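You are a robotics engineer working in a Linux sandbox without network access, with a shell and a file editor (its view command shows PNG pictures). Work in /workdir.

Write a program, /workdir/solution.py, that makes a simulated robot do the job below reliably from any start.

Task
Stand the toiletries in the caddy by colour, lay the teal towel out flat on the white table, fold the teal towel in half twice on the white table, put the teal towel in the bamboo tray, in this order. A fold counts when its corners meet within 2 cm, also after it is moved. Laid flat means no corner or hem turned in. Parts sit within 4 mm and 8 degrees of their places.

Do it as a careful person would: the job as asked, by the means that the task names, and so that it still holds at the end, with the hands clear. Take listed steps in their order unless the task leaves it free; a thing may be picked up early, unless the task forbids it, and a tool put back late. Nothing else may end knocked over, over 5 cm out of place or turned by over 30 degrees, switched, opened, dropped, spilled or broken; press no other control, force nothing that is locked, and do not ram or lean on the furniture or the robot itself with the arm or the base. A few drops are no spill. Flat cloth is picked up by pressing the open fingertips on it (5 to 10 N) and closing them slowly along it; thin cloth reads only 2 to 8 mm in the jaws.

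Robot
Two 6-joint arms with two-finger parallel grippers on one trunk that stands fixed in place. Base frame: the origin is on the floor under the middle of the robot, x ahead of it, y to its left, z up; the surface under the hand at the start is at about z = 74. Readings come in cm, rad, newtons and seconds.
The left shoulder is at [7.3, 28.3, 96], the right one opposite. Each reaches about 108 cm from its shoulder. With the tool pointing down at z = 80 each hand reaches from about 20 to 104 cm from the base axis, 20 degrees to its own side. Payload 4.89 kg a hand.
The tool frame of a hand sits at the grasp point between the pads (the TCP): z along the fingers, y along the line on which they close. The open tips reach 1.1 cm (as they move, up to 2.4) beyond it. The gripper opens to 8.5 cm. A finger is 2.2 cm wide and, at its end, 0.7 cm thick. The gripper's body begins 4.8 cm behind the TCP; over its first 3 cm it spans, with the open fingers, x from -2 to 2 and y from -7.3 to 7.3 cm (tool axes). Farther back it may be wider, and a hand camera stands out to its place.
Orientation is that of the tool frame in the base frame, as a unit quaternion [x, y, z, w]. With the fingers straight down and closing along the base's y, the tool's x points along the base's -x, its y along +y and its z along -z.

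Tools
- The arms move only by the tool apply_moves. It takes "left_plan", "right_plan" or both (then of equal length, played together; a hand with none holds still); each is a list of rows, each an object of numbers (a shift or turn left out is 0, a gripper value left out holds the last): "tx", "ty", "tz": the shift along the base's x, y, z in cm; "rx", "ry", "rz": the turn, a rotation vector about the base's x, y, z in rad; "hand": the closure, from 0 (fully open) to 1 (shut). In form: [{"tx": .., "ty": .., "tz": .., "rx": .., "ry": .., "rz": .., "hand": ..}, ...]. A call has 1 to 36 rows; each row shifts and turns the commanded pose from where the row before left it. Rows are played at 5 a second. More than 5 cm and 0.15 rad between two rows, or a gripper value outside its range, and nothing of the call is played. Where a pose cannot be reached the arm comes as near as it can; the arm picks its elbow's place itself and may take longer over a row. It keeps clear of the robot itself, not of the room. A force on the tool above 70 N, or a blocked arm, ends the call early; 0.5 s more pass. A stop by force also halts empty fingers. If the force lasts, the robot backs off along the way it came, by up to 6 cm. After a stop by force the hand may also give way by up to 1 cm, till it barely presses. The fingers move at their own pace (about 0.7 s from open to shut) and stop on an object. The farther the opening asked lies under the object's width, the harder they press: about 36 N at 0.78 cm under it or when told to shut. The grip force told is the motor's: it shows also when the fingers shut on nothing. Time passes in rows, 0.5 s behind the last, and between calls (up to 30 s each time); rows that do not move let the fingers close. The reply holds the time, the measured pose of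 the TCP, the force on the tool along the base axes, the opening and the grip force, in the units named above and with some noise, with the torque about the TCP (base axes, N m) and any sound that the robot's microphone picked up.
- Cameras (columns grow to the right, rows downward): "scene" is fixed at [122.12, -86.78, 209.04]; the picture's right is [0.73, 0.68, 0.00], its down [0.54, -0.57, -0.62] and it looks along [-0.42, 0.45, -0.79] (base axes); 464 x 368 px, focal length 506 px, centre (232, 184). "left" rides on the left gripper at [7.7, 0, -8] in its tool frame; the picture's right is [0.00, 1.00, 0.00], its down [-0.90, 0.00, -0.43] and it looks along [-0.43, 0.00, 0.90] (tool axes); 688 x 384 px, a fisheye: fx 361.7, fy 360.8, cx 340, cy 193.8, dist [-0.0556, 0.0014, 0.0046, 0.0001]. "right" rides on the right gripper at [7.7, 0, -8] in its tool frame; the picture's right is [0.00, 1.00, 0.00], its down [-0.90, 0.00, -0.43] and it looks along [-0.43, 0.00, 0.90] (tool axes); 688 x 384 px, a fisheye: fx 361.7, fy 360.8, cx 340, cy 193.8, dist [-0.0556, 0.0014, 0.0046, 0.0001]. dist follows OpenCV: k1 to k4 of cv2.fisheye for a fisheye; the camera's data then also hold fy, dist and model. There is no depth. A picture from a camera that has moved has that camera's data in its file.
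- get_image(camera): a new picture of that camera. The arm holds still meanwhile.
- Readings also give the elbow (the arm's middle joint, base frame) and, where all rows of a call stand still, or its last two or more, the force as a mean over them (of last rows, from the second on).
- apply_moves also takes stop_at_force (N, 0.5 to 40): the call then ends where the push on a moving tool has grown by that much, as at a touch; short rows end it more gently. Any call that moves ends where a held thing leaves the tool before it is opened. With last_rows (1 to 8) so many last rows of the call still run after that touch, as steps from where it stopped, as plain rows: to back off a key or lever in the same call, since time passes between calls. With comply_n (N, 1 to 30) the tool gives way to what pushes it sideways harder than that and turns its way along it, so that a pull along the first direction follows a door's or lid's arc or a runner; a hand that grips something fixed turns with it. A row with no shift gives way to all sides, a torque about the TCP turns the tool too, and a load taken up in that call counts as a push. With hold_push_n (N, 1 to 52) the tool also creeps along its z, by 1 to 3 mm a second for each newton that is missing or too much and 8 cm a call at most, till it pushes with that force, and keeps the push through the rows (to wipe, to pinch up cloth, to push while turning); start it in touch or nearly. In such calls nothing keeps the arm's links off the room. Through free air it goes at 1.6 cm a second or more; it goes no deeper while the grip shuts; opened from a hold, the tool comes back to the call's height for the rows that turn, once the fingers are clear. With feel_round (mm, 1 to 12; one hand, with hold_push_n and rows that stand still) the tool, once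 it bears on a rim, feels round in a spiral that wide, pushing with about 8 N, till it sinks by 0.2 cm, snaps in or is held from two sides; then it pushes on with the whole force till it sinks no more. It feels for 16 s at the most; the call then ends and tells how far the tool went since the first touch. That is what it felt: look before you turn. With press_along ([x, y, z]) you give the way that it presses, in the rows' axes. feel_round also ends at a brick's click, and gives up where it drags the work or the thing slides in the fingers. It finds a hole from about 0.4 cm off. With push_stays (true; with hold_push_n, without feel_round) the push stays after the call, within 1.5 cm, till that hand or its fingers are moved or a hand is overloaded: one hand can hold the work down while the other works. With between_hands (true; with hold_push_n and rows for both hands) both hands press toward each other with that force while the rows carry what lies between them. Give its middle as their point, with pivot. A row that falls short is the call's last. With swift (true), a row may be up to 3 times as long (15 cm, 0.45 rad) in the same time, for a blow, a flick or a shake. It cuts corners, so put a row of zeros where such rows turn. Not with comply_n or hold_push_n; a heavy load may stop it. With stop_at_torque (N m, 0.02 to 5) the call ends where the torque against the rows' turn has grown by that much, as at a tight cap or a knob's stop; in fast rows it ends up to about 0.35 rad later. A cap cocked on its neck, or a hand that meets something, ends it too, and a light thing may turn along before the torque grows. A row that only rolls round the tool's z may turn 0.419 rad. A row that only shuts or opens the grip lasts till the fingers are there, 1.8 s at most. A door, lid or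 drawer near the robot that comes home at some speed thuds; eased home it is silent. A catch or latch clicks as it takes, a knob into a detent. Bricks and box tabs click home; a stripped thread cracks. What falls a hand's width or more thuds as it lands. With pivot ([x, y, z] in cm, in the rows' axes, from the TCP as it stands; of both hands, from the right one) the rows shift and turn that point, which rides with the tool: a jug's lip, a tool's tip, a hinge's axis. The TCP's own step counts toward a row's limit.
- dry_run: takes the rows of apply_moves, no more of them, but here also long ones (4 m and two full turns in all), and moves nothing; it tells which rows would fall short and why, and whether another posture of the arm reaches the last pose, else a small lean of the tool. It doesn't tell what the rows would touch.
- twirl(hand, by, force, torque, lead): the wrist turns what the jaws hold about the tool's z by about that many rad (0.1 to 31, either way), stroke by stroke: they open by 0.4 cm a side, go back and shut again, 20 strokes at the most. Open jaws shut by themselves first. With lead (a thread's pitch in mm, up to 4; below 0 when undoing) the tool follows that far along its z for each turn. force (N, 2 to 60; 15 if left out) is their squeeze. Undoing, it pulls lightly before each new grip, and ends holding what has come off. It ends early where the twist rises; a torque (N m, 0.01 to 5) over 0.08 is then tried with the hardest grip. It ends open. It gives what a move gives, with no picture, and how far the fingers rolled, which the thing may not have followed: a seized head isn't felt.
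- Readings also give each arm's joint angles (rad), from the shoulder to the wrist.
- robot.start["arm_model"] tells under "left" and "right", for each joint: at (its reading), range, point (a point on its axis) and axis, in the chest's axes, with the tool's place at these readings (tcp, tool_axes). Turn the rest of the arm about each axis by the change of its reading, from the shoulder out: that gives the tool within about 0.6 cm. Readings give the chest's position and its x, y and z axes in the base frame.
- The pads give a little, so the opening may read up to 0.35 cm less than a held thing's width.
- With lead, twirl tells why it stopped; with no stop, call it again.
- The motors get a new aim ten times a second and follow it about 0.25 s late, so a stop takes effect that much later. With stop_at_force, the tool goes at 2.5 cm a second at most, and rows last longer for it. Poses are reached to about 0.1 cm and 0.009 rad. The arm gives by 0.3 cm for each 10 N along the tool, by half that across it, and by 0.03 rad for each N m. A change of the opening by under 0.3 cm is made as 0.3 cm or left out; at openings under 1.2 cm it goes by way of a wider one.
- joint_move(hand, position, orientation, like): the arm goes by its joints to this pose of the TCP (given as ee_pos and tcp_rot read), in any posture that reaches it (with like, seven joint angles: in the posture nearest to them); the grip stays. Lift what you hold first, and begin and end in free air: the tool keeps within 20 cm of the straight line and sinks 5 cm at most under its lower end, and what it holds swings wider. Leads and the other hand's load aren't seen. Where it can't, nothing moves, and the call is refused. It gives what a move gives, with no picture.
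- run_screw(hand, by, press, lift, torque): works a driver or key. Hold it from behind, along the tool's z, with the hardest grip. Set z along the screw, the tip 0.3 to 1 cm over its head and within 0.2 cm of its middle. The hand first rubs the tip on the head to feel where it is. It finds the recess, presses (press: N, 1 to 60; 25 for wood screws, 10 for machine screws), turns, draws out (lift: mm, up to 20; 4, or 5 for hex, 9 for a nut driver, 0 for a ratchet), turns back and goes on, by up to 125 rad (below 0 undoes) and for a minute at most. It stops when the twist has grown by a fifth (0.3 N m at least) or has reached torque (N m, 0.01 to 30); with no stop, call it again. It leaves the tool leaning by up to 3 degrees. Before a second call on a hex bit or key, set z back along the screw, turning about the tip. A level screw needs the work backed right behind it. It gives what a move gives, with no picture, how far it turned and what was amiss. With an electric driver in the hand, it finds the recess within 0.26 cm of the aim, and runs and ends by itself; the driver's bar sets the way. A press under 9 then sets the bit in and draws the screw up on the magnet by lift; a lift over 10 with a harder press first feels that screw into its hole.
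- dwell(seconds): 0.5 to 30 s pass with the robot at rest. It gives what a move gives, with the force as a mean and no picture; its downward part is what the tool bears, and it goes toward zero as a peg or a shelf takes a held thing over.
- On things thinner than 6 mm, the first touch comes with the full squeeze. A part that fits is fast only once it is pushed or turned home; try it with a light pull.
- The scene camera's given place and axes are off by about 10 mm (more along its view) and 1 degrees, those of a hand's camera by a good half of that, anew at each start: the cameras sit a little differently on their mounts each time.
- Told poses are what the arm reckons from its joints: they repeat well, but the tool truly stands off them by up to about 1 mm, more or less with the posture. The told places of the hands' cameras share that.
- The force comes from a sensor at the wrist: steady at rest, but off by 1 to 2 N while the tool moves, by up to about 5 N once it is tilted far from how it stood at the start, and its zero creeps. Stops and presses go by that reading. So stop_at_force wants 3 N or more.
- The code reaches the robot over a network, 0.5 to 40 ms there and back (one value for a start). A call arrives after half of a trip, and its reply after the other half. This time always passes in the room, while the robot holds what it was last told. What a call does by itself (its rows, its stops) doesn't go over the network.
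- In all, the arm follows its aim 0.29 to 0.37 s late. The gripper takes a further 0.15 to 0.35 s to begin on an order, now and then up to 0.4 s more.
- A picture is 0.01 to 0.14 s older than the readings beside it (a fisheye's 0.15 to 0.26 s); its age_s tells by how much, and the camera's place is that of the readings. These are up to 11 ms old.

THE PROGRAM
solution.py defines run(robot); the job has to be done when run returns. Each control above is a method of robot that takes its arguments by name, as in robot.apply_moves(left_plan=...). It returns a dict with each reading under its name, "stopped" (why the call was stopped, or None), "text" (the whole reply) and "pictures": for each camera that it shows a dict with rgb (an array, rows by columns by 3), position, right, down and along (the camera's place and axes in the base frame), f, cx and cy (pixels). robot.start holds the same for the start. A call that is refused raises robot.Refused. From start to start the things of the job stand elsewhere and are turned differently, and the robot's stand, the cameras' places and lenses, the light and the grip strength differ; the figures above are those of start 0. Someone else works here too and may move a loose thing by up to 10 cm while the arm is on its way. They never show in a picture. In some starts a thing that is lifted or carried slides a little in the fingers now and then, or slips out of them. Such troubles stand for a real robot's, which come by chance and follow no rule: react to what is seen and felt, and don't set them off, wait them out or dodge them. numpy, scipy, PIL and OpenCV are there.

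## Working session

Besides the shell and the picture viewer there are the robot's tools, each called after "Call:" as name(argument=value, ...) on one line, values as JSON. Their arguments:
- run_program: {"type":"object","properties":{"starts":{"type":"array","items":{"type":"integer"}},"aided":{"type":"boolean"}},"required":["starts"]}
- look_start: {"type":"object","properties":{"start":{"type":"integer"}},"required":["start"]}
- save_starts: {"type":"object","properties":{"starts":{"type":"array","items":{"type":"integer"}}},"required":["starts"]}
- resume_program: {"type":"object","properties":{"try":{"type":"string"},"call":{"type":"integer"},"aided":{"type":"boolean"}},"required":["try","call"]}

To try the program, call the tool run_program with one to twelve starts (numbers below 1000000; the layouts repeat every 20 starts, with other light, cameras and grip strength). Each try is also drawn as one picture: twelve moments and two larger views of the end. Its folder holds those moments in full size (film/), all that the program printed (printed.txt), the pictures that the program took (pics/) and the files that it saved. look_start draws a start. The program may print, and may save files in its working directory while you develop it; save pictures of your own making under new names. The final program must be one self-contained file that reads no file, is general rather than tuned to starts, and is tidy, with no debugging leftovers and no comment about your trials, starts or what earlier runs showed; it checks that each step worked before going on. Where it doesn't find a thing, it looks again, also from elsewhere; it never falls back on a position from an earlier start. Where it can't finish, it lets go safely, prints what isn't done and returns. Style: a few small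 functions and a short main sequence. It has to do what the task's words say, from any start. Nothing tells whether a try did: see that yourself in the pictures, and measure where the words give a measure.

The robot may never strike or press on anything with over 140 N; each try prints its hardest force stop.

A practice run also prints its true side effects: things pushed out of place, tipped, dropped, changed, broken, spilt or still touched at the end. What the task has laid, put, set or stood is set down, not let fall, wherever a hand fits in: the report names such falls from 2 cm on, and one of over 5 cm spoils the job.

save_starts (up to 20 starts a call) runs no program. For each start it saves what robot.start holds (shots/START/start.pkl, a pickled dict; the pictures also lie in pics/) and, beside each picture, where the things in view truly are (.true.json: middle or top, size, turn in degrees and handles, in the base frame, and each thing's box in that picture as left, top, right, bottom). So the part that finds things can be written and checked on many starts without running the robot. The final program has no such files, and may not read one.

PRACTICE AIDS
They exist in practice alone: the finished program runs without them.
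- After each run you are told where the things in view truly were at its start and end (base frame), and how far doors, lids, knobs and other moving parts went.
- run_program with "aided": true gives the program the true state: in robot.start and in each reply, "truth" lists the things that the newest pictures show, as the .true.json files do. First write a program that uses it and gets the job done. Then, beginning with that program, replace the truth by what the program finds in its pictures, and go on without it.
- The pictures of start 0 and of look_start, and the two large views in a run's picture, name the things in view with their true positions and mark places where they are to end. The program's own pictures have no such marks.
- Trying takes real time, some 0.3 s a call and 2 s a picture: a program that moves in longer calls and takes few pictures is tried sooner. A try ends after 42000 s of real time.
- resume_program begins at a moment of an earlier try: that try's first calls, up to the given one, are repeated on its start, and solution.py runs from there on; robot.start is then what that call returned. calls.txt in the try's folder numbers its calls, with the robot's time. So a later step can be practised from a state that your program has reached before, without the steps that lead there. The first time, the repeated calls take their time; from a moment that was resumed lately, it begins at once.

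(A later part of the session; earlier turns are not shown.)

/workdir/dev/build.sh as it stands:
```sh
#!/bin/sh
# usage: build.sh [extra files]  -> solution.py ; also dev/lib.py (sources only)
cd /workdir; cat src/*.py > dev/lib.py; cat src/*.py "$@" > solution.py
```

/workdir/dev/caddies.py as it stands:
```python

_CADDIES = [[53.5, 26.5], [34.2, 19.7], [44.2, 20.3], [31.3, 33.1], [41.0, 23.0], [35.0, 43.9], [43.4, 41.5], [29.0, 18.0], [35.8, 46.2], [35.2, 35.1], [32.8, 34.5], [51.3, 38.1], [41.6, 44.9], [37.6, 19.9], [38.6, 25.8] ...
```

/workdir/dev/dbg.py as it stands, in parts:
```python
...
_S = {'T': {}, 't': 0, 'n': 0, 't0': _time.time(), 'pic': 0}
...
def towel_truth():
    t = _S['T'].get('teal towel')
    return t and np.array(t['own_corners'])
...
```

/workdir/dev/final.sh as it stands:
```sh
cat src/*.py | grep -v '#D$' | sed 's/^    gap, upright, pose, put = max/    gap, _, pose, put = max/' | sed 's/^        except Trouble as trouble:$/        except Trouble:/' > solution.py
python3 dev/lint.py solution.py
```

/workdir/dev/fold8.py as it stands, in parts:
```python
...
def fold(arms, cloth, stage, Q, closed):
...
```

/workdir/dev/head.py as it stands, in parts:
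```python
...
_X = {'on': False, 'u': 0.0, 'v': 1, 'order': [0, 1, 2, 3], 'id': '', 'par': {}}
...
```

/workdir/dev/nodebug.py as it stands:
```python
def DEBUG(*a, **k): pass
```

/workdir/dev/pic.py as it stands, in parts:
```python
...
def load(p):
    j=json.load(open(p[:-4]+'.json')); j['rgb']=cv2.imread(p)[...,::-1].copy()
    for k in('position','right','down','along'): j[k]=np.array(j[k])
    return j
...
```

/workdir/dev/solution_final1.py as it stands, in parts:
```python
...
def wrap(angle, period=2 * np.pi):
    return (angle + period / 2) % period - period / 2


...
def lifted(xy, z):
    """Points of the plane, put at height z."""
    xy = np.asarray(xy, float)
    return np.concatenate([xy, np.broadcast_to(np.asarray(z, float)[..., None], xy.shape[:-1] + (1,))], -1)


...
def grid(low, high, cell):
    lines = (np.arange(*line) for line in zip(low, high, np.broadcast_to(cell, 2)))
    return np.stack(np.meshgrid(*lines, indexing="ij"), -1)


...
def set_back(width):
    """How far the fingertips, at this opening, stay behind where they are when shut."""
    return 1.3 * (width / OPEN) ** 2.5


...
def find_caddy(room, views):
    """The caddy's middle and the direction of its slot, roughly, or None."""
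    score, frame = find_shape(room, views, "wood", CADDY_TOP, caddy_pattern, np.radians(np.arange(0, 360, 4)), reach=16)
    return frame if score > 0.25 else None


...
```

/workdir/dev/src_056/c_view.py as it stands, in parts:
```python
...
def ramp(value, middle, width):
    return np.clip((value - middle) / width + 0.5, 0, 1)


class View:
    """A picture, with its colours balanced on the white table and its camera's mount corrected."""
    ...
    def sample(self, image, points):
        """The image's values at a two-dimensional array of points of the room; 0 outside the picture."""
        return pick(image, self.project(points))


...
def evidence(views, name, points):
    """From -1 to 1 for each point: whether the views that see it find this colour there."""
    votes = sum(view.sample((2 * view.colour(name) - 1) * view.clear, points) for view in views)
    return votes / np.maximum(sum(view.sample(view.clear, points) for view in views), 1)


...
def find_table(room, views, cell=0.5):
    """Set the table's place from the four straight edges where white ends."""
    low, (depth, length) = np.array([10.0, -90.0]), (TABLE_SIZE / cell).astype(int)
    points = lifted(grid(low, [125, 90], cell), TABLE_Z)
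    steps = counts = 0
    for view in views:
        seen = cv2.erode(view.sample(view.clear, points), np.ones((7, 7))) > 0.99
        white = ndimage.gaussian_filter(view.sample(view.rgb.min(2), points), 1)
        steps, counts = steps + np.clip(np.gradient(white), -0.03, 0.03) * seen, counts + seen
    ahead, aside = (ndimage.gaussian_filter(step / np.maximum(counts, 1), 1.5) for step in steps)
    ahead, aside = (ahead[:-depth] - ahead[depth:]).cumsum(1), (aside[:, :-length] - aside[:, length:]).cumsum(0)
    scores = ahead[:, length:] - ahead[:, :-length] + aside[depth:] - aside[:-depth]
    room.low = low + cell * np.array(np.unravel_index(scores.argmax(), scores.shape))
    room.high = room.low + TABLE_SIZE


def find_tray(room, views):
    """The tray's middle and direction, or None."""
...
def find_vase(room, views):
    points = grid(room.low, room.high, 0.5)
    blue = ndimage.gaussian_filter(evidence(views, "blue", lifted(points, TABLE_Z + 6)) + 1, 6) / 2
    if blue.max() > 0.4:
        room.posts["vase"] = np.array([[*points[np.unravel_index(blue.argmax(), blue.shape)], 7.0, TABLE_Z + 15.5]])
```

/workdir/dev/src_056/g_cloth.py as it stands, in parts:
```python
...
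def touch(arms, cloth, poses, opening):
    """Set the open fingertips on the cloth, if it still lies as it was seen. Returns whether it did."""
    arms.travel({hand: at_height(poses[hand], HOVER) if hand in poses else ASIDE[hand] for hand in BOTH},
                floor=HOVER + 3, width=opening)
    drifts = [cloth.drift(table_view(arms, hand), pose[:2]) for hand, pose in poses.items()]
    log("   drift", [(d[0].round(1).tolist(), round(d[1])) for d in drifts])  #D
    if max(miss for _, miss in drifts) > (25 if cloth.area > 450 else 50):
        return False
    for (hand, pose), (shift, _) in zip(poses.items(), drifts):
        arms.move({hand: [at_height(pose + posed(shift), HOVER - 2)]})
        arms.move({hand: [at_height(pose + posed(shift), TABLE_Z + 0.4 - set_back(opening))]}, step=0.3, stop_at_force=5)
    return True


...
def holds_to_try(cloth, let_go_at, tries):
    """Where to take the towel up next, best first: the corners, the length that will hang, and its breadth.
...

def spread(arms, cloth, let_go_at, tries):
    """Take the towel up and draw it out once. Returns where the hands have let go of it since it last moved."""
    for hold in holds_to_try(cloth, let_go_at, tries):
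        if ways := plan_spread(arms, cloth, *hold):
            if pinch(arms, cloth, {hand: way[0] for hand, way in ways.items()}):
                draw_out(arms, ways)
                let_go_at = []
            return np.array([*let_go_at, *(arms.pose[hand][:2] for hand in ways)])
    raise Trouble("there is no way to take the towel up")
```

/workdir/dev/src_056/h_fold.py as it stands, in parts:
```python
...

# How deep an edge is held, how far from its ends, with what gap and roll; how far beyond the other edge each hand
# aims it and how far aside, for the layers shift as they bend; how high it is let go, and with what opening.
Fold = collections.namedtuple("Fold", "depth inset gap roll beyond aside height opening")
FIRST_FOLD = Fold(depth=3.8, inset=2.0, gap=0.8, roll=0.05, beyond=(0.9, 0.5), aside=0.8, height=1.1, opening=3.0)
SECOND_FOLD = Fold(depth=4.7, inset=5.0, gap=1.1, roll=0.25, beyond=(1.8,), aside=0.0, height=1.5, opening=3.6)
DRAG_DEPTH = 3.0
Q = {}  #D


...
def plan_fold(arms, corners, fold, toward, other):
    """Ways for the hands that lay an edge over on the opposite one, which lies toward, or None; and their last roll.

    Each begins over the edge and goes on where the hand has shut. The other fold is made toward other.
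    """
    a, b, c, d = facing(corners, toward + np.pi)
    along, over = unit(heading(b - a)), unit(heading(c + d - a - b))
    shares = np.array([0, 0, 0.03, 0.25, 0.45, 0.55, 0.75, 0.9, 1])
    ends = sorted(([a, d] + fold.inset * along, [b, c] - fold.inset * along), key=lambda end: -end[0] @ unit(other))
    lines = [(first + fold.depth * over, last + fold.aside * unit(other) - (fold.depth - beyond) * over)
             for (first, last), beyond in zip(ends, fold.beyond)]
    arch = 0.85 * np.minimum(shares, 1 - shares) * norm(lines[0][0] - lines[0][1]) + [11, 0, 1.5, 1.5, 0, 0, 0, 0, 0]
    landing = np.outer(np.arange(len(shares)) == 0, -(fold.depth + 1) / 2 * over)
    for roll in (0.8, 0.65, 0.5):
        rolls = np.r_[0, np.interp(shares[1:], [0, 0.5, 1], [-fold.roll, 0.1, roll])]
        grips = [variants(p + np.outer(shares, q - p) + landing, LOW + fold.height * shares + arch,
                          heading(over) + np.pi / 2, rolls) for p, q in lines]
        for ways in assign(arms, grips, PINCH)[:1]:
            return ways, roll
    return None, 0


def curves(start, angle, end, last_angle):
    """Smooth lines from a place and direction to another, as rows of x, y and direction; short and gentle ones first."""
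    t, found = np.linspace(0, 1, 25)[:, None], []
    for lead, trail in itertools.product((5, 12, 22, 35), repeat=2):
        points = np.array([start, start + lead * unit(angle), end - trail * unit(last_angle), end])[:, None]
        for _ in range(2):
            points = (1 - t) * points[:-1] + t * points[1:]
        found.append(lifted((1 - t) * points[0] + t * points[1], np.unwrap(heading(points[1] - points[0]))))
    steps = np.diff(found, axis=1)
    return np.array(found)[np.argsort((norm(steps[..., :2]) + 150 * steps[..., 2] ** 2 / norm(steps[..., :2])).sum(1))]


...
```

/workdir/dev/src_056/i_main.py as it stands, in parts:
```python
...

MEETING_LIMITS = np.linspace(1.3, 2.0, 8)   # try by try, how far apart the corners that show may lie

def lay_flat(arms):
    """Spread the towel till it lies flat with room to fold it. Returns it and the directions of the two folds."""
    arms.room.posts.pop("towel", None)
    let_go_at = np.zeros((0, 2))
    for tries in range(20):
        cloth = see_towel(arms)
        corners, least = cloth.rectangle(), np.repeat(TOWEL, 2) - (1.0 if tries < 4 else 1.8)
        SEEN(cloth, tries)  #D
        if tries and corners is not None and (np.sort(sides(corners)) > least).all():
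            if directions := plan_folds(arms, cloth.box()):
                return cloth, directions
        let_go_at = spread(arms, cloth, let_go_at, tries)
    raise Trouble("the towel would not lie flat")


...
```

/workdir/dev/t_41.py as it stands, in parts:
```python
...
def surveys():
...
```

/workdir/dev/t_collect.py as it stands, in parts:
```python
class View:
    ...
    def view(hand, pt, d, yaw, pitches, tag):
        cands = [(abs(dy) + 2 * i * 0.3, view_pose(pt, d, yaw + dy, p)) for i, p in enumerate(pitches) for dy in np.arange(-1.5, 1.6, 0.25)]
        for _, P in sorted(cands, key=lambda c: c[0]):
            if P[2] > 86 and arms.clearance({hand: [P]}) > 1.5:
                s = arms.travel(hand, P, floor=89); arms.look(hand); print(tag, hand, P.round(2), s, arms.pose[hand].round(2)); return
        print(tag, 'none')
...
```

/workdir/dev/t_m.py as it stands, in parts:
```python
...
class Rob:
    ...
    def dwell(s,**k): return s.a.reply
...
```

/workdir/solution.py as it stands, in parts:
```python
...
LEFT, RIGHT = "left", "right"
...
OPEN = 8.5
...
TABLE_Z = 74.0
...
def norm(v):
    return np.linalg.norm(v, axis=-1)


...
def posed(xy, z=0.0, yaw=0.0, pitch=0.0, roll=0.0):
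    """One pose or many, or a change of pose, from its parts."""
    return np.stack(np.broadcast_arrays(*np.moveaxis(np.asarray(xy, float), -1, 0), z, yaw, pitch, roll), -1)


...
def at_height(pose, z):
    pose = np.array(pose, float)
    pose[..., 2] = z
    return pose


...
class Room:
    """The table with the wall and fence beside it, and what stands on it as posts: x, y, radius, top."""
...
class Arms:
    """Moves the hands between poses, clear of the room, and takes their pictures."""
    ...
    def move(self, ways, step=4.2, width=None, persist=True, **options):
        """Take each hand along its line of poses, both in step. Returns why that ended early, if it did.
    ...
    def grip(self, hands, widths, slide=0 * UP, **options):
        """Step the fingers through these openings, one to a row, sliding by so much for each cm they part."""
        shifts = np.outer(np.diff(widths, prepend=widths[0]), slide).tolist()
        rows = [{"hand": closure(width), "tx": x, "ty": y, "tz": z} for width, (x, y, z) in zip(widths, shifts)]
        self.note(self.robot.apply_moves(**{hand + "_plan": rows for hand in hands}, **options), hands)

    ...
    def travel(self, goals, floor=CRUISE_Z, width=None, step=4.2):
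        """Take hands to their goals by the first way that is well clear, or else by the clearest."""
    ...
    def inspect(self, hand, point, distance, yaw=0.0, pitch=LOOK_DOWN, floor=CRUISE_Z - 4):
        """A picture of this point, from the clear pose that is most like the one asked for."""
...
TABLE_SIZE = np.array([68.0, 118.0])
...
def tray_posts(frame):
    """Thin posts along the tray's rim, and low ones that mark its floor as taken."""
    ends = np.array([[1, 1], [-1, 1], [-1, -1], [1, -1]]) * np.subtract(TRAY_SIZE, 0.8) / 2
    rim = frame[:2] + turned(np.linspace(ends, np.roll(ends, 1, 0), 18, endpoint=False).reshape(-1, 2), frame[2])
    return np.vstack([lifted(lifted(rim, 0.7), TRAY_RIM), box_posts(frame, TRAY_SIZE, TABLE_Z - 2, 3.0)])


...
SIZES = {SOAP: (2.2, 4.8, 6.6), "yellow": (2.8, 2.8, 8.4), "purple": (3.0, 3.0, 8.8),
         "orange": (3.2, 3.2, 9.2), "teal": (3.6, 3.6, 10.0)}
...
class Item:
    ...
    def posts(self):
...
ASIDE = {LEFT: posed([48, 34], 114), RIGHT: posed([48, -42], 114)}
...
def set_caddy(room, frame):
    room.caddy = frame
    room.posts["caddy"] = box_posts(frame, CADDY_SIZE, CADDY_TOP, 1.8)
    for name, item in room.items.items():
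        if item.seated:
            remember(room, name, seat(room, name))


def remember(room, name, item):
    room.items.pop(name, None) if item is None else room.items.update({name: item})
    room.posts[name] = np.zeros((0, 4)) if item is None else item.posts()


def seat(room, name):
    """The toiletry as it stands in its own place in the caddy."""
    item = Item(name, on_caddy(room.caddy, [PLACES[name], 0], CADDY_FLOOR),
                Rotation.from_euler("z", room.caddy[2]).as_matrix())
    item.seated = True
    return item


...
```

```bash
cd /workdir && grep -E " 2done| 3done" runs/056_start125/log.txt runs/056_start129/log.txt | cut -c1-150 | head; cat dev/res4.py | head -40; cat dev/main_c1.py; python - <<'E'
import json
for l in open('/workdir/runs/056_start125/rec.jsonl'):
    r=json.loads(l)
    if r['tag']=='2done': print(r['call'], r['C'], r['u'], r['box'], r['mid']); break
E
```

```text
runs/056_start125/log.txt:340/605 2done [[0.0, 0.0, 0.3], [0.4, 0.2, 0.9], [1.1, 0.2, 1.4], [0.6, -0.7, 2.8]] 0.27 78.0 {'area': 299, 'box': array([[ 
runs/056_start125/log.txt:377/666 3done [[0.0, 0.0, 0.8], [0.7, -0.1, 1.4], [1.2, 0.2, 2.0], [0.5, -0.6, 3.2]] 0.26 78.2 {'area': 285, 'box': array([[
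runs/056_start125/log.txt:602/1053 2done [[0.0, -0.0, 0.3], [0.5, 0.4, 0.8], [2.2, -0.2, 1.0], [1.4, -0.5, 2.3]] 0.26 77.5 {'area': 290, 'box': array(
runs/056_start125/log.txt:639/1114 3done [[0.0, -0.0, 0.8], [0.1, 0.2, 1.4], [1.8, -0.5, 1.7], [0.9, -0.5, 2.8]] 0.25 78.2 {'area': 275, 'box': array(
runs/056_start125/log.txt:851/1545 2done [[0.0, -0.0, 0.3], [0.6, -0.6, 0.9], [-0.0, -0.2, 1.5], [0.8, -0.4, 2.1]] 0.26 78.1 {'area': 285, 'box': arra
runs/056_start125/log.txt:888/1605 3done [[0.0, -0.0, 0.8], [0.5, -0.8, 1.5], [-1.2, -0.3, 2.0], [-1.0, 0.3, 2.6]] 0.27 78.3 {'area': 286, 'box': arra
runs/056_start125/log.txt:1263/2394 2done [[0.0, -0.0, 0.3], [-0.3, -1.1, 0.9], [0.1, -0.3, 1.4], [-0.1, 0.1, 2.1]] 0.27 77.9 {'area': 300, 'box': arr
runs/056_start125/log.txt:1300/2457 3done [[0.0, -0.0, 0.9], [-0.3, -1.4, 1.5], [-0.6, -0.5, 1.9], [-0.9, 0.3, 2.6]] 0.27 78.5 {'area': 289, 'box': ar
runs/056_start125/log.txt:1442/2712 2done [[0.0, 0.0, 0.3], [1.2, -0.4, 0.7], [2.0, -0.4, 1.0], [1.9, -0.9, 2.4]] 0.26 78.0 {'area': 297, 'box': array
runs/056_start125/log.txt:1479/2772 3done [[0.0, 0.0, 0.8], [1.6, -0.6, 1.0], [1.9, -0.5, 1.5], [0.0, -1.1, 2.8]] 0.26 78.7 {'area': 282, 'box': array


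_ROWS = [{'left': [0.42, 0.24, 0.0, 0.006981317007977318, -0.0013962634015954637, 0.00017453292519943296], 'right': [-0.01, 0.12, -0.79, -0.0029670597283903604, -0.0015707963267948964, 0.004363323129985824], 'table': [55.0, -5.0], 'caddy': [29.0, 18.0, -1.3788101090755203]}, {'left': [0.36, 0.19, -0.55, 0.0054105206811824215, -0.0022689280275926286, -0.008726646259971648], 'right': [0.19, -0.29, -0.44, 0.005235987755982988, 0.00034906585039886593, -0.006108652381980153], 'table': [60.0, 0.0], 'caddy': [35.8, 46.2, 1.5533430342749532]}, {'left': [-0.31, -0.03, 0.81, -0.0008726646259971648, -0.013613568165555772, -0.009599310885968814], 'right': [0.0, -0.13, -0.08, -0.003490658503988659, -0.0013962634015954637, -0.0005235987755982988], 'table': [60.0, -10.0], 'caddy': [35.2, 35.1, 1.8500490071139892]}, {'left': [-0.05, 0.01, -0.2, 0.0008726646259971648, -0.008552113334772215, 0.00767944870877505], 'right': [0.34, 0.59, -0.91, 0.0066322511575784525, -0.004014257279586958, 0.0019198621771937625], 'table': [65.0, -5.0], 'caddy': [51.3, 38.1, -0.017453292519943295]}]
def resumed(robot):
    arms = Arms(robot, Room()); room = arms.room; robot.get_image(camera='scene')
    r = min(_ROWS, key=lambda r: norm(np.subtract(r['caddy'][:2], _S['T']['caddy']['centre'][:2])))
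    c = np.array(r['table']); room.low, room.high = c - TABLE_SIZE / 2, c + TABLE_SIZE / 2
    room.tray = np.r_[c - [15, 37.5], 0]; room.posts['tray'] = tray_posts(room.tray); room.posts['vase'] = np.array([[*(c + [25, 45]), 7.0, TABLE_Z + 15.5]])
    arms.mount = {h: np.array(r[h]) for h in BOTH}; set_caddy(room, np.array(r['caddy']))
    return arms


def plan_fold(arms, corners, fold, toward, other):
    a, b, c, d = facing(corners, toward + np.pi)
    along, over = unit(heading(b - a)), unit(heading(c + d - a - b))
    shares = np.array([0, 0, 0.03, 0.25, 0.45, 0.55, 0.75, 0.9, 1])
    ends = sorted(([a, d] + fold.inset * along, [b, c] - fold.inset * along), key=lambda end: -end[0] @ unit(other))
    lines = [(first + fold.depth * over, last + fold.aside * unit(other) - (fold.depth - beyond) * over)
             for (first, last), beyond in zip(ends, fold.beyond)]
    arch = 0.85 * np.minimum(shares, 1 - shares) * norm(lines[0][0] - lines[0][1]) + [11, 0, 1.5, 1.5, 0, 0, 0, 0, 0]
    landing = np.outer(np.arange(len(shares)) == 0, -(fold.depth + 1) / 2 * over)
    for roll in np.arange(P.get('roll', 0.8), 0.45, -0.1):
        rolls = np.r_[0, np.interp(shares[1:], [0, 0.5, 1], [-fold.roll, P.get('mid', 0.1), roll])]
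        grips = [variants(p + np.outer(shares, q - p) + landing, LOW + fold.height * shares ** P.get('pw', 1) + arch,
                          heading(over) + np.pi / 2, rolls) for p, q in lines]
        for ways in assign(arms, grips, fold.opening)[:1]:
            print('roll', roll)
            return ways, roll
    return None, 0
def show(arms, tag):
    arms.robot.get_image(camera='scene'); C = towel_truth()[_X['order']]
    print(tag, np.c_[turned(C[:, :2] - C[0, :2], -_X['u']) * [1, _X['v']], C[:, 2] - 74].round(1).tolist(), '3D', norm(C[:, None] - C).max().round(2), 'top', _S['T']['teal towel']['top_z'])
def run(robot):
    arms = resumed(robot)
    for k in SIZES: remember(arms.room, k, seat(arms.room, k))
    first, second = [(0, 1.57), (-1.57, -3.14), (1.56, 3.13), (1.58, -3.13)][int(np.argmin([norm(r['caddy'] - arms.room.caddy) for r in _ROWS]))]
    cloth = see_towel(arms); fold = SECOND_FOLD._replace(**P.get('fold', {}))
    TRACK(2, cloth.middle, second, first, box=cloth.box())
    ways = take_edge(arms, cloth, lambda corners: plan_fold(arms, corners, fold, second, first)[0], fold.depth, fold.gap)
    if P.get('dwell'): robot.dwell(seconds=P['dwell'])
    arms.move({hand: way[2:] for hand, way in ways.items()}, step=1.6)
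    if P.get('dwell2'): robot.dwell(seconds=P['dwell2'])
    show(arms, 'down')
    release(arms, list(ways), fold.opening, P.get('slide', 0.3) * UP)
    robot.dwell(seconds=2); show(arms, 'done')
    C = towel_truth().mean(0); hand = RIGHT
    arms.travel({LEFT: ASIDE[LEFT]})
    arms.inspect(hand, C - 5 * lifted(unit(second), 0), 22, wrap(first + np.pi), -0.6, floor=77); show(arms, 'end')
_fold_run = run
def run(robot):
    if 'd3' not in P: return _fold_run(robot)
    global DRAG_DEPTH, DEBUG
    arms = resumed(robot); DRAG_DEPTH = P['d3']
    for k in SIZES: remember(arms.room, k, seat(arms.room, k))
    first, second = [(0, 1.57), (-1.57, -3.14), (1.56, 3.13), (1.58, -3.13)][int(np.argmin([norm(r['caddy'] - arms.room.caddy) for r in _ROWS]))]
    _X.update(order=list(np.argsort(towel_truth()[:, 2])), u=second, v=np.sign(np.sin(first - second)))
    def DEBUG(arms, tag, hands, **k): print(arms.width(RIGHT), arms.pose[RIGHT].round(1)); show(arms, tag); arms.robot.get_image(camera='right')
    draw_to_tray(arms, see_towel(arms), second + np.pi); robot.dwell(seconds=2); show(arms, 'done')
340 [[32.6, -15.7, 74.3], [32.2, -15.9, 74.9], [31.5, -16.0, 75.4], [32.0, -15.0, 76.8]] -3.0918779748617715 [[52.20560335388394, -0.9382564623968337], [30.90596431015541, -2.169759354911686], [31.37571315602063, -16.33144931611846], [52.85211659254892, -15.08917805261262]] [41.7, -8.7, 75.2]
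```

```bash
cd /workdir && cat > dev/main_p1.py <<'E'


def resumed(robot):
    arms = Arms(robot, Room()); room = arms.room; robot.get_image(camera='scene'); T = _S['T']
    c = np.array(T['white table']['top'][:2]); room.low, room.high = c - TABLE_SIZE / 2, c + TABLE_SIZE / 2
    room.tray = np.r_[c - [15, 37.5], 0]; room.posts['tray'] = tray_posts(room.tray); room.posts['vase'] = np.array([[*(c + [25, 45]), 7.0, TABLE_Z + 15.5]])
    set_caddy(room, np.r_[T['caddy']['centre'][:2], np.radians(T['caddy']['yaw'])])
    for k in SIZES: remember(room, k, seat(room, k))
    return arms
def show(arms, tag):
    arms.robot.get_image(camera='right'); C = towel_truth()[_X['order']]
    print(tag, (C - [*C[0, :2], 74]).round(1).tolist(), '3D', norm(C[:, None] - C).max().round(2), 'top', _S['T']['teal towel']['top_z'])
def run(robot):
    arms = resumed(robot); _X['order'] = list(np.argsort(towel_truth()[:, 2])); C = towel_truth()[_X['order']]
    mid = np.array(_S['T']['teal towel']['centre'][:2]); inward = np.sign(mid - C[3, :2]) / 2 ** 0.5
    arms.travel({LEFT: ASIDE[LEFT]}); show(arms, 'before')
    arms.inspect(RIGHT, C[3] + [4 * inward[0], 0, 0], 22, np.pi / 2 * np.sign(inward[1]), -0.6, floor=78)
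    for dist, force in ((1.8, 5), (1.8, 20), (4, 10)):
        p = posed(C[3, :2] + dist * inward, 80)
        arms.travel({RIGHT: p}, floor=80, width=0)
        arms.move({RIGHT: [at_height(p, 75)]}, step=0.3, stop_at_force=force); print(arms.pose[RIGHT], arms.force(RIGHT))
        robot.dwell(seconds=2); show(arms, 'pressed')
        arms.move({RIGHT: [p]}, step=0.5); robot.dwell(seconds=3); show(arms, f'after {dist} {force}')
    arms.grip([RIGHT], [OPEN]); arms.inspect(RIGHT, C[3] + [4 * inward[0], 0, 0], 22, np.pi / 2 * np.sign(inward[1]), -0.6, floor=78)
E
sh dev/build.sh dev/caddies.py dev/head.py dev/track.py dev/nodebug.py dev/main_p1.py dev/dbg.py; python -m py_compile solution.py
```

```text
(no output)
```

Call:
resume_program(try="056_start125", call=340, aided=true)

```text
start 125: the program ran to its end; ended at 663 s after 37 calls; force stops 0; side effects: none; picture: runs/059_start125/film.png
truly, at the start (base frame, cm): caddy middle [35.0, 43.9, 75.8], turned 94.0 degrees; shampoo miniature middle [67.6, 22.5, 79.0], turned 2.0 degrees; shower gel miniature middle [46.1, 42.3, 78.6], turned 76.0 degrees; lotion miniature middle [68.8, 33.3, 78.4], turned 47.0 degrees; after-sun miniature middle [34.2, 21.8, 78.2], turned -118.0 degrees; wrapped soap middle [50.1, 28.1, 77.3], turned -76.0 degrees; teal towel middle [42.5, 1.6, 76.1], its own corners [[38.6, 12.2, 74.6], [34.6, 2.1, 74.4], [31.9, -9.2, 74.7], [44.8, 8.0, 78.4]], 28% lying open; white table top [60.0, 0.0, 74.0], turned -90.0 degrees; bamboo tray top [45.0, -37.5, 74.5], turned -90.0 degrees
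truly, at the end (base frame, cm): caddy middle [35.0, 43.9, 75.8], turned 94.0 degrees; shampoo miniature middle [35.7, 33.8, 79.8], turned 1.0 degrees; shower gel miniature middle [35.3, 38.9, 79.4], turned 76.0 degrees; lotion miniature middle [35.0, 43.8, 79.2], turned 46.0 degrees; after-sun miniature middle [34.7, 48.9, 79.0], turned -117.0 degrees; wrapped soap middle [34.4, 53.8, 78.1], turned -86.0 degrees; teal towel middle [41.7, -8.7, 75.2], its own corners [[31.5, -16.1, 75.4], [31.9, -15.2, 76.6], [32.6, -15.8, 74.3], [32.1, -15.9, 74.9]], 26% lying open; white table top [60.0, 0.0, 74.0], turned -90.0 degrees; bamboo tray top [45.0, -37.5, 74.5], turned -90.0 degrees; bamboo tray middle [45.0, -37.5, 75.2], turned -90.0 degrees
before [[0.0, 0.0, 0.3], [-0.4, -0.2, 0.9], [-1.1, -0.3, 1.4], [-0.6, 0.7, 2.8]] 3D 2.66 top 78.0
[ 33.31 -13.77  75.34   0.    -0.01  -0.  ] [-0.2  0.   4.1]
pressed [[0.0, 0.0, 0.2], [-0.5, -0.2, 0.6], [-1.2, -0.2, 1.2], [-0.8, 0.7, 1.5]] 3D 1.68 top 77.8
after 1.8 5 [[0.0, 0.0, 0.3], [-0.5, -0.2, 0.9], [-1.2, -0.4, 1.4], [-0.8, 0.6, 2.5]] 3D 2.42 top 77.9
[ 33.33 -13.69  75.17   0.    -0.01  -0.  ] [-1.  -0.3  7.5]
pressed [[0.0, 0.0, 0.2], [-0.5, -0.2, 0.5], [-1.2, -0.3, 1.1], [-0.8, 0.7, 1.4]] 3D 1.6 top 77.7
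after 1.8 20 [[0.0, 0.0, 0.3], [-0.4, -0.2, 0.9], [-1.1, -0.4, 1.5], [-0.7, 0.5, 2.6]] 3D 2.46 top 77.9
[ 34.89 -12.13  75.26   0.     0.01   0.  ] [ 0.1 -0.2  7.2]
pressed [[0.0, 0.0, 0.3], [-0.4, 0.0, 1.3], [-0.9, -0.1, 2.0], [-0.5, 0.9, 2.6]] 3D 2.52 top 77.6
after 4 10 [[0.0, 0.0, 0.3], [-0.5, -0.1, 0.9], [-1.1, -0.3, 1.4], [-0.7, 0.6, 2.6]] 3D 2.48 top 77.8
```

```bash
cd /workdir && cp dev/solution_final1.py solution.py; ls runs/059_start125/pics/*.png | tr '\n' ' '; python - <<'E'
from PIL import Image
import numpy as np,glob
ps=sorted(glob.glob('/workdir/runs/059_start125/pics/*right.png'))
ims=[np.array(Image.open(p).convert('RGB').resize((1032,576),Image.LANCZOS)) for p in (ps[-8],ps[-1])]
Image.fromarray(np.vstack(ims)).save('/workdir/dev/m.png')
E
```

```text
runs/059_start125/pics/383_right.png runs/059_start125/pics/384_scene.png runs/059_start125/pics/387_right.png runs/059_start125/pics/391_right.png runs/059_start125/pics/396_right.png runs/059_start125/pics/399_right.png runs/059_start125/pics/404_right.png runs/059_start125/pics/408_right.png runs/059_start125/pics/413_right.png runs/059_start125/pics/416_right.png runs/059_start125/pics/421_right.png 
```

View /workdir/dev/m.png

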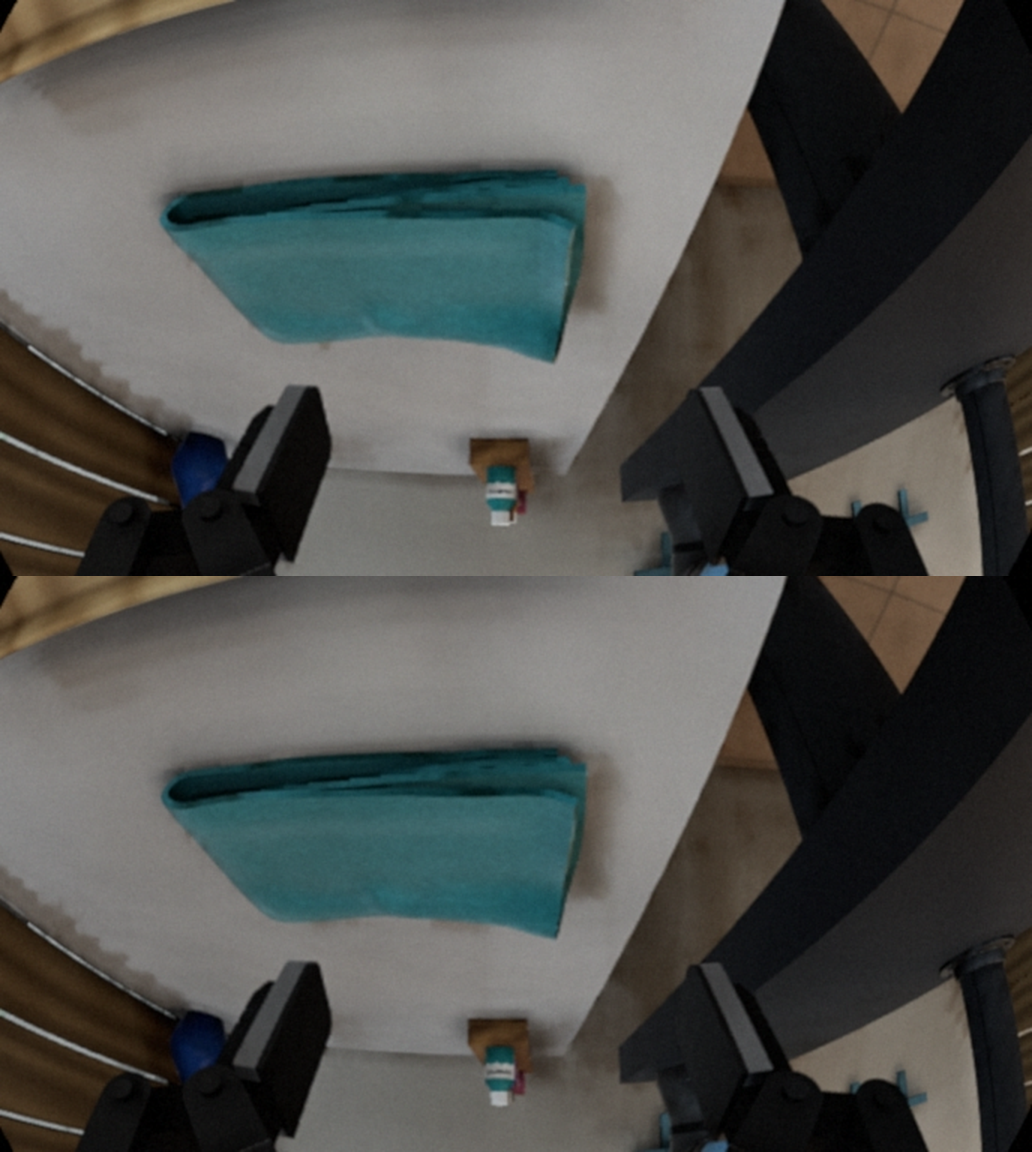

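```bash
cd /workdir && python - <<'E'
s=open('dev/main_p1.py').read()
s=s.replace("for dist, force in ((1.8, 5), (1.8, 20), (4, 10)):","for dist, force in (((2, 11.5), 20), ((6, 11.5), 20), ((2, 8), 6), ((2, 4.5), 6), ((1.2, 1.2), 6)):").replace("dist * inward","np.array(dist) * np.sign(inward)").replace("robot.dwell(seconds=2); show(arms, 'pressed')","robot.dwell(seconds=2)")
open('dev/main_p2.py','w').write(s)
E
sh dev/build.sh dev/caddies.py dev/head.py dev/track.py dev/nodebug.py dev/main_p2.py dev/dbg.py; python -m py_compile solution.py
```

```text
(no output)
```

Call:
resume_program(try="056_start125", call=340, aided=true)

```text
start 125: the program ran to its end; ended at 692 s after 48 calls; force stops 0; side effects: none; picture: runs/060_start125/film.png
truly, at the start (base frame, cm): caddy middle [35.0, 43.9, 75.8], turned 94.0 degrees; shampoo miniature middle [67.6, 22.5, 79.0], turned 2.0 degrees; shower gel miniature middle [46.1, 42.3, 78.6], turned 76.0 degrees; lotion miniature middle [68.8, 33.3, 78.4], turned 47.0 degrees; after-sun miniature middle [34.2, 21.8, 78.2], turned -118.0 degrees; wrapped soap middle [50.1, 28.1, 77.3], turned -76.0 degrees; teal towel middle [42.5, 1.6, 76.1], its own corners [[38.6, 12.2, 74.6], [34.6, 2.1, 74.4], [31.9, -9.2, 74.7], [44.8, 8.0, 78.4]], 28% lying open; white table top [60.0, 0.0, 74.0], turned -90.0 degrees; bamboo tray top [45.0, -37.5, 74.5], turned -90.0 degrees
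truly, at the end (base frame, cm): caddy middle [35.0, 43.9, 75.8], turned 94.0 degrees; shampoo miniature middle [35.7, 33.8, 79.8], turned 1.0 degrees; shower gel miniature middle [35.3, 38.9, 79.4], turned 76.0 degrees; lotion miniature middle [35.0, 43.8, 79.2], turned 46.0 degrees; after-sun miniature middle [34.7, 48.9, 79.0], turned -117.0 degrees; wrapped soap middle [34.4, 53.8, 78.1], turned -86.0 degrees; teal towel middle [41.7, -8.7, 75.2], its own corners [[31.5, -16.0, 75.4], [31.9, -15.0, 76.5], [32.6, -15.7, 74.3], [32.1, -15.8, 74.9]], 26% lying open; white table top [60.0, 0.0, 74.0], turned -90.0 degrees; bamboo tray top [45.0, -37.5, 74.5], turned -90.0 degrees; bamboo tray middle [45.0, -37.5, 75.2], turned -90.0 degrees
before [[0.0, 0.0, 0.3], [-0.4, -0.2, 0.9], [-1.1, -0.3, 1.4], [-0.6, 0.7, 2.8]] 3D 2.66 top 78.0
[34.05 -3.46 75.23  0.01 -0.01 -0.  ] [ 0.1 -1.3  6.1]
after (2, 11.5) 20 [[0.0, 0.0, 0.3], [-0.5, -0.1, 0.9], [-1.1, -0.3, 1.4], [-0.6, 0.7, 2.8]] 3D 2.66 top 77.0
[38.05 -3.59 75.27  0.01 -0.01 -0.  ] [-0.4 -0.9  5.6]
after (6, 11.5) 20 [[0.0, 0.0, 0.3], [-0.5, -0.1, 0.9], [-1.1, -0.3, 1.4], [-0.6, 0.7, 2.8]] 3D 2.66 top 77.1
[34.02 -6.97 75.36  0.01 -0.   -0.  ] [-0.4  0.   4.4]
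after (2, 8) 6 [[0.0, 0.0, 0.3], [-0.5, -0.1, 0.9], [-1.1, -0.3, 1.4], [-0.6, 0.8, 2.8]] 3D 2.69 top 77.1
[ 33.98 -10.47  75.25   0.01  -0.    -0.  ] [-1.1  0.2  6.3]
after (2, 4.5) 6 [[0.0, 0.0, 0.3], [-0.5, -0.1, 0.9], [-1.1, -0.3, 1.4], [-0.7, 0.8, 2.6]] 3D 2.53 top 77.1
[ 33.27 -13.77  75.27   0.01  -0.01  -0.  ] [-1.2  0.   4.4]
after (1.2, 1.2) 6 [[0.0, 0.0, 0.3], [-0.5, -0.1, 0.9], [-1.1, -0.3, 1.4], [-0.7, 0.7, 2.5]] 3D 2.41 top 77.0
```

```bash
cd /workdir && cp dev/solution_final1.py solution.py; cat > dev/zs10.py <<'E'
import json,glob,re,numpy as np,ast
np.set_printoptions(precision=2,suppress=True,linewidth=200)
rows=[]
for d in sorted(glob.glob('runs/04[2-9]_*')+glob.glob('runs/05[0-6]_*')):
    try: recs=[json.loads(l) for l in open(d+'/rec.jsonl')]; L=open(d+'/log.txt').read().split('\n')
    except Exception: continue
    plans=[(int(l.split('/')[0]),np.array(ast.literal_eval(re.search(r'plan (\[\[.*?\]\])',l)[1]))) for l in L if '   plan ' in l and 'None' not in l]
    c=None
    for r in recs:
        if r['tag']=='1before': c={}
        if c is None or r['tag'] in c: continue
        c[r['tag']]=r
        if r['tag']=='2done' and '1done' in c:
            C=np.array(c['1before']['C']); P=[p for n,p in plans if n<c['1before']['call']]
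            if not P: continue
            pin=np.linalg.norm(C[:,None,:2]-np.array([[0,0]]),axis=-1)[:,0]*0
            R=np.array(r['R'])
            if np.abs(R[:,:2]).max()<2.5: rows.append([int(d[5:8]),*(C[:,2]-74),*np.array(c['1done']['R'])[:,2],*R[:,2]])
A=np.array(rows); print(len(A))
for k in range(1,12): print(k, A[:,k].mean().round(2), A[:,k].std().round(2), np.corrcoef(A[:,k],A[:,12])[0,1].round(2))
for lo,hi in ((0,.35),(.35,.55),(.55,3)):
    m=(A[:,3]>lo)&(A[:,3]<=hi); print(lo,hi,m.sum(),A[m,12].mean(),A[m,12].std())
E
python dev/zs10.py
```

```text
104
1 0.45 0.23 -0.05
2 0.41 0.2 -0.01
3 0.45 0.27 -0.49
4 0.42 0.26 -0.04
5 0.36 0.14 -0.14
6 1.49 0.37 0.09
7 0.38 0.16 -0.42
8 1.6 0.33 -0.17
9 0.31 0.04 0.04
10 0.88 0.13 0.09
11 1.36 0.21 0.18
0 0.35 61 2.436065573770492 0.26428548081991143
0.35 0.55 24 2.3208333333333333 0.25162665244807075
0.55 3 19 2.052631578947368 0.16660201885625703
```

```bash
cd /workdir && cat > dev/zs11.py <<'E'
import json,glob,re,numpy as np,ast,collections
np.set_printoptions(precision=2,suppress=True,linewidth=200)
G=collections.defaultdict(list)
def sp(R,n=2): R=np.array(R)[:,:n]; return np.linalg.norm(R-R[:,None],axis=-1).max()
for d in sorted(glob.glob('runs/04[2-9]_*')+glob.glob('runs/05[0-6]_*')):
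    try: recs=[json.loads(l) for l in open(d+'/rec.jsonl')]; L=open(d+'/log.txt').read().split('\n')
    except Exception: continue
    plans=[(int(l.split('/')[0]),ast.literal_eval(re.search(r'(\{.*\})',l)[1])) for l in L if '   plan ' in l and '{' in l]
    c=None
    for r in recs:
        if r['tag']=='1before': c={}
        if c is None or r['tag'] in c: continue
        c[r['tag']]=r
        if r['tag']=='3done' and '2done' in c and '1done' in c:
            C=np.array(c['1before']['C']); P=[p for n,p in plans if n<c['1before']['call']]
            if not P: continue
            key=tuple(sorted(int(np.linalg.norm(C[:,:2]-w[-1][:2],axis=1).argmin()) for w in P[-1].values()))
            R=np.array(c['2done']['R']); R3=np.array(r['R'])
            if np.abs(R[:,:2]).max()<3.5: G[key].append([*(C[:,2]-74),R[2,2],R[3,2],sp(R),sp(R,3),R3[3,2]-R3[0,2],sp(R3),sp(R3,3)])
for k,v in sorted(G.items()): print(k,len(v),np.mean(v,0),np.std(v,0)[5])
E
python dev/zs11.py
```

```text
(0, 1) 27 [0.47 0.46 0.44 0.37 1.29 2.4  1.33 2.44 1.97 1.54 2.37] 0.351715373140987
(0, 2) 9 [0.4  0.37 0.32 0.4  1.24 2.24 1.48 2.2  1.89 1.59 2.23] 0.16405358955814886
(1, 3) 29 [0.47 0.4  0.4  0.34 1.4  2.28 1.12 2.1  1.83 1.37 2.2 ] 0.25512581121508837
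(2, 3) 35 [0.42 0.39 0.55 0.52 1.38 2.33 1.38 2.26 1.91 1.53 2.29] 0.30684703361905963
```

```bash
cd /workdir && python - <<'E'
def sub(f,a,b):
    s=open(f).read(); assert s.count(a)==1,(f,a,s.count(a)); open(f,'w').write(s.replace(a,b))
f='src/c_view.py'
sub(f,"""        white = ndimage.gaussian_filter(view.sample(view.rgb.min(2), points), 1)
        steps, counts = steps + np.clip(np.gradient(white), -0.03, 0.03) * seen, counts + seen
""","""        white = ndimage.gaussian_filter(view.sample(view.rgb.min(2) * ramp(view.saturation, 0.2, -0.2), points), 1)
        steps, counts = steps + np.array(np.gradient(white)) * seen, counts + seen
""")
sub(f,"""    points = grid(room.low, room.high, 0.5)
    blue = ndimage.gaussian_filter(evidence(views, "blue", lifted(points, TABLE_Z + 6)) + 1, 6) / 2
    if blue.max() > 0.4:
""","""    points = grid(room.low + 3, room.high - 3, 0.5)
    blue = ndimage.gaussian_filter(np.maximum(evidence(views, "blue", lifted(points, TABLE_Z + 6)), 0), 6, mode="constant")
    if blue.max() > 0.25:
""")
f='src/g_cloth.py'
sub(f,"""        arms.move({hand: [at_height(pose + posed(shift), TABLE_Z + 0.4 - set_back(opening))]}, step=0.3, stop_at_force=5)
""","""        for _ in range(2):
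            arms.move({hand: [at_height(pose + posed(shift), TABLE_Z + 0.4 - set_back(opening))]}, step=0.3, stop_at_force=5)
            if arms.pose[hand][2] < cloth.z + 1.2:
                break
            log("   HIGH STOP", arms.pose[hand][2], arms.force(hand))  #D
""")
sub(f,'''def spread(arms, cloth, let_go_at, tries):
    """Take the towel up and draw it out once. Returns where the hands have let go of it since it last moved."""
    for hold in holds_to_try(cloth, let_go_at, tries):
''','''def spread(arms, cloth, let_go_at, areas):
    """Take the towel up and draw it out once. Returns where the hands have let go of it since it last moved.

    The more of the areas that it covered before are like its present one, the more holds are passed over.
    """
    holds, skip = holds_to_try(cloth, let_go_at, len(areas)), sum(abs(area - cloth.area) < 25 for area in areas) // 2
    for hold in holds[skip:] + holds[:skip]:
''')
f='src/i_main.py'
sub(f,"    let_go_at = np.zeros((0, 2))\n","    let_go_at, areas = np.zeros((0, 2)), []\n")
sub(f,"        let_go_at = spread(arms, cloth, let_go_at, tries)\n","        let_go_at = spread(arms, cloth, let_go_at, areas)\n        areas.append(cloth.area)\n")
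sub(f,"MEETING_LIMITS = np.linspace(1.3, 2.0, 8)   #","MEETING_LIMITS = np.minimum(np.linspace(1.3, 2.4, 12), 2.0)   #")
f='src/h_fold.py'
sub(f,'''# How deep an edge is held, how far from its ends, with what gap and roll; how far beyond the other edge each hand
# aims it and how far aside, for the layers shift as they bend; how high it is let go, and with what opening.
Fold = collections.namedtuple("Fold", "depth inset gap roll beyond aside height opening")
FIRST_FOLD = Fold(depth=3.8, inset=2.0, gap=0.8, roll=0.05, beyond=(0.9, 0.5), aside=0.8, height=1.1, opening=3.0)
SECOND_FOLD = Fold(depth=4.7, inset=5.0, gap=1.1, roll=0.25, beyond=(1.8,), aside=0.0, height=1.5, opening=3.6)
''','''# How deep an edge is held, how far from its ends, with what gap and roll; how far beyond the other edge each hand
# aims it and how far aside, for the layers shift as they bend; how high it is let go, with what roll and opening.
Fold = collections.namedtuple("Fold", "depth inset gap roll beyond aside height last_roll opening")
FIRST_FOLD = Fold(depth=3.8, inset=2.0, gap=0.8, roll=0.05, beyond=(0.9, 0.5), aside=0.8,
                  height=1.1, last_roll=0.8, opening=3.0)
SECOND_FOLD = Fold(depth=5.6, inset=7.0, gap=1.4, roll=0.25, beyond=(1.65,), aside=0.0,
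                   height=2.3, last_roll=0.95, opening=3.6)
''')
sub(f,"    for roll in (0.8, 0.65, 0.5):\n","    for roll in np.arange(fold.last_roll, 0.45, -0.15):\n")
E
sh dev/build.sh; sh dev/final.sh; cp solution.py dev/solution_cand2.py; cp dev/solution_final1.py solution.py
cat > dev/t_44.py <<'E'
import sys, pickle, types
sys.path.insert(0,'dev')
from solution_cand2 import *
from pic import load
np.set_printoptions(precision=1, suppress=True, linewidth=200)
D,T=pickle.load(open('dev/surveys.pkl','rb')); out=[]; rooms={}
for s,ps in sorted(D.items())[int(sys.argv[1])::2]:
    views=[View(load(p)) for p in ps]; t=T[s%20]; tl=np.array(t['white table']['top'][:2])-TABLE_SIZE/2
    r=Room(); find_table(r,views); find_vase(r,views); r.tray,r.caddy=find_tray(r,views),find_caddy(r,views[::2])
    if r.caddy is None or r.tray is None: print(s,'none',r.tray,r.caddy); continue
    out.append([s,*(r.low-tl),*(r.posts['vase'][0,:2]-tl-[59,104]),*(r.tray[:2]-tl-[19,21.5]),np.degrees(r.tray[2]),*(r.caddy[:2]-t['caddy']['centre'][:2]),np.degrees(wrap(r.caddy[2]-np.radians(t['caddy']['yaw'])))])
    rooms[s]=r.__dict__
out=np.array(out); print(np.abs(out).max(0)); print(out[np.abs(out[:,[1,2,3,4,5,6,8,9]]).max(1)>3])
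pickle.dump(rooms,open(f'dev/rooms{sys.argv[1]}.pkl','wb'))
E
(python dev/t_44.py 0 & python dev/t_44.py 1; wait); grep -B3 "neatly" runs/056_start125/log.txt | cut -c1-200
```

```text
unused globals: []
longest line 134 lines 1781
[132.    1.5   2.    1.    2.    0.9   2.5   3.    1.3   1.3   2. ]
[]
[131.    2.    3.    1.    1.    1.    2.1   0.    1.5   1.1   3. ]
[]
       [ 34.53, -44.09],
       [ 55.78, -43.92]]), 'rect': True, 'z': 75.69999999999999, 'mid': [44.7, -37.5, 75.7]}
639/1114    SIZE [19.21 13.46 21.25 14.07] 275
639/1114 TROUBLE the towel does not lie neatly folded
```

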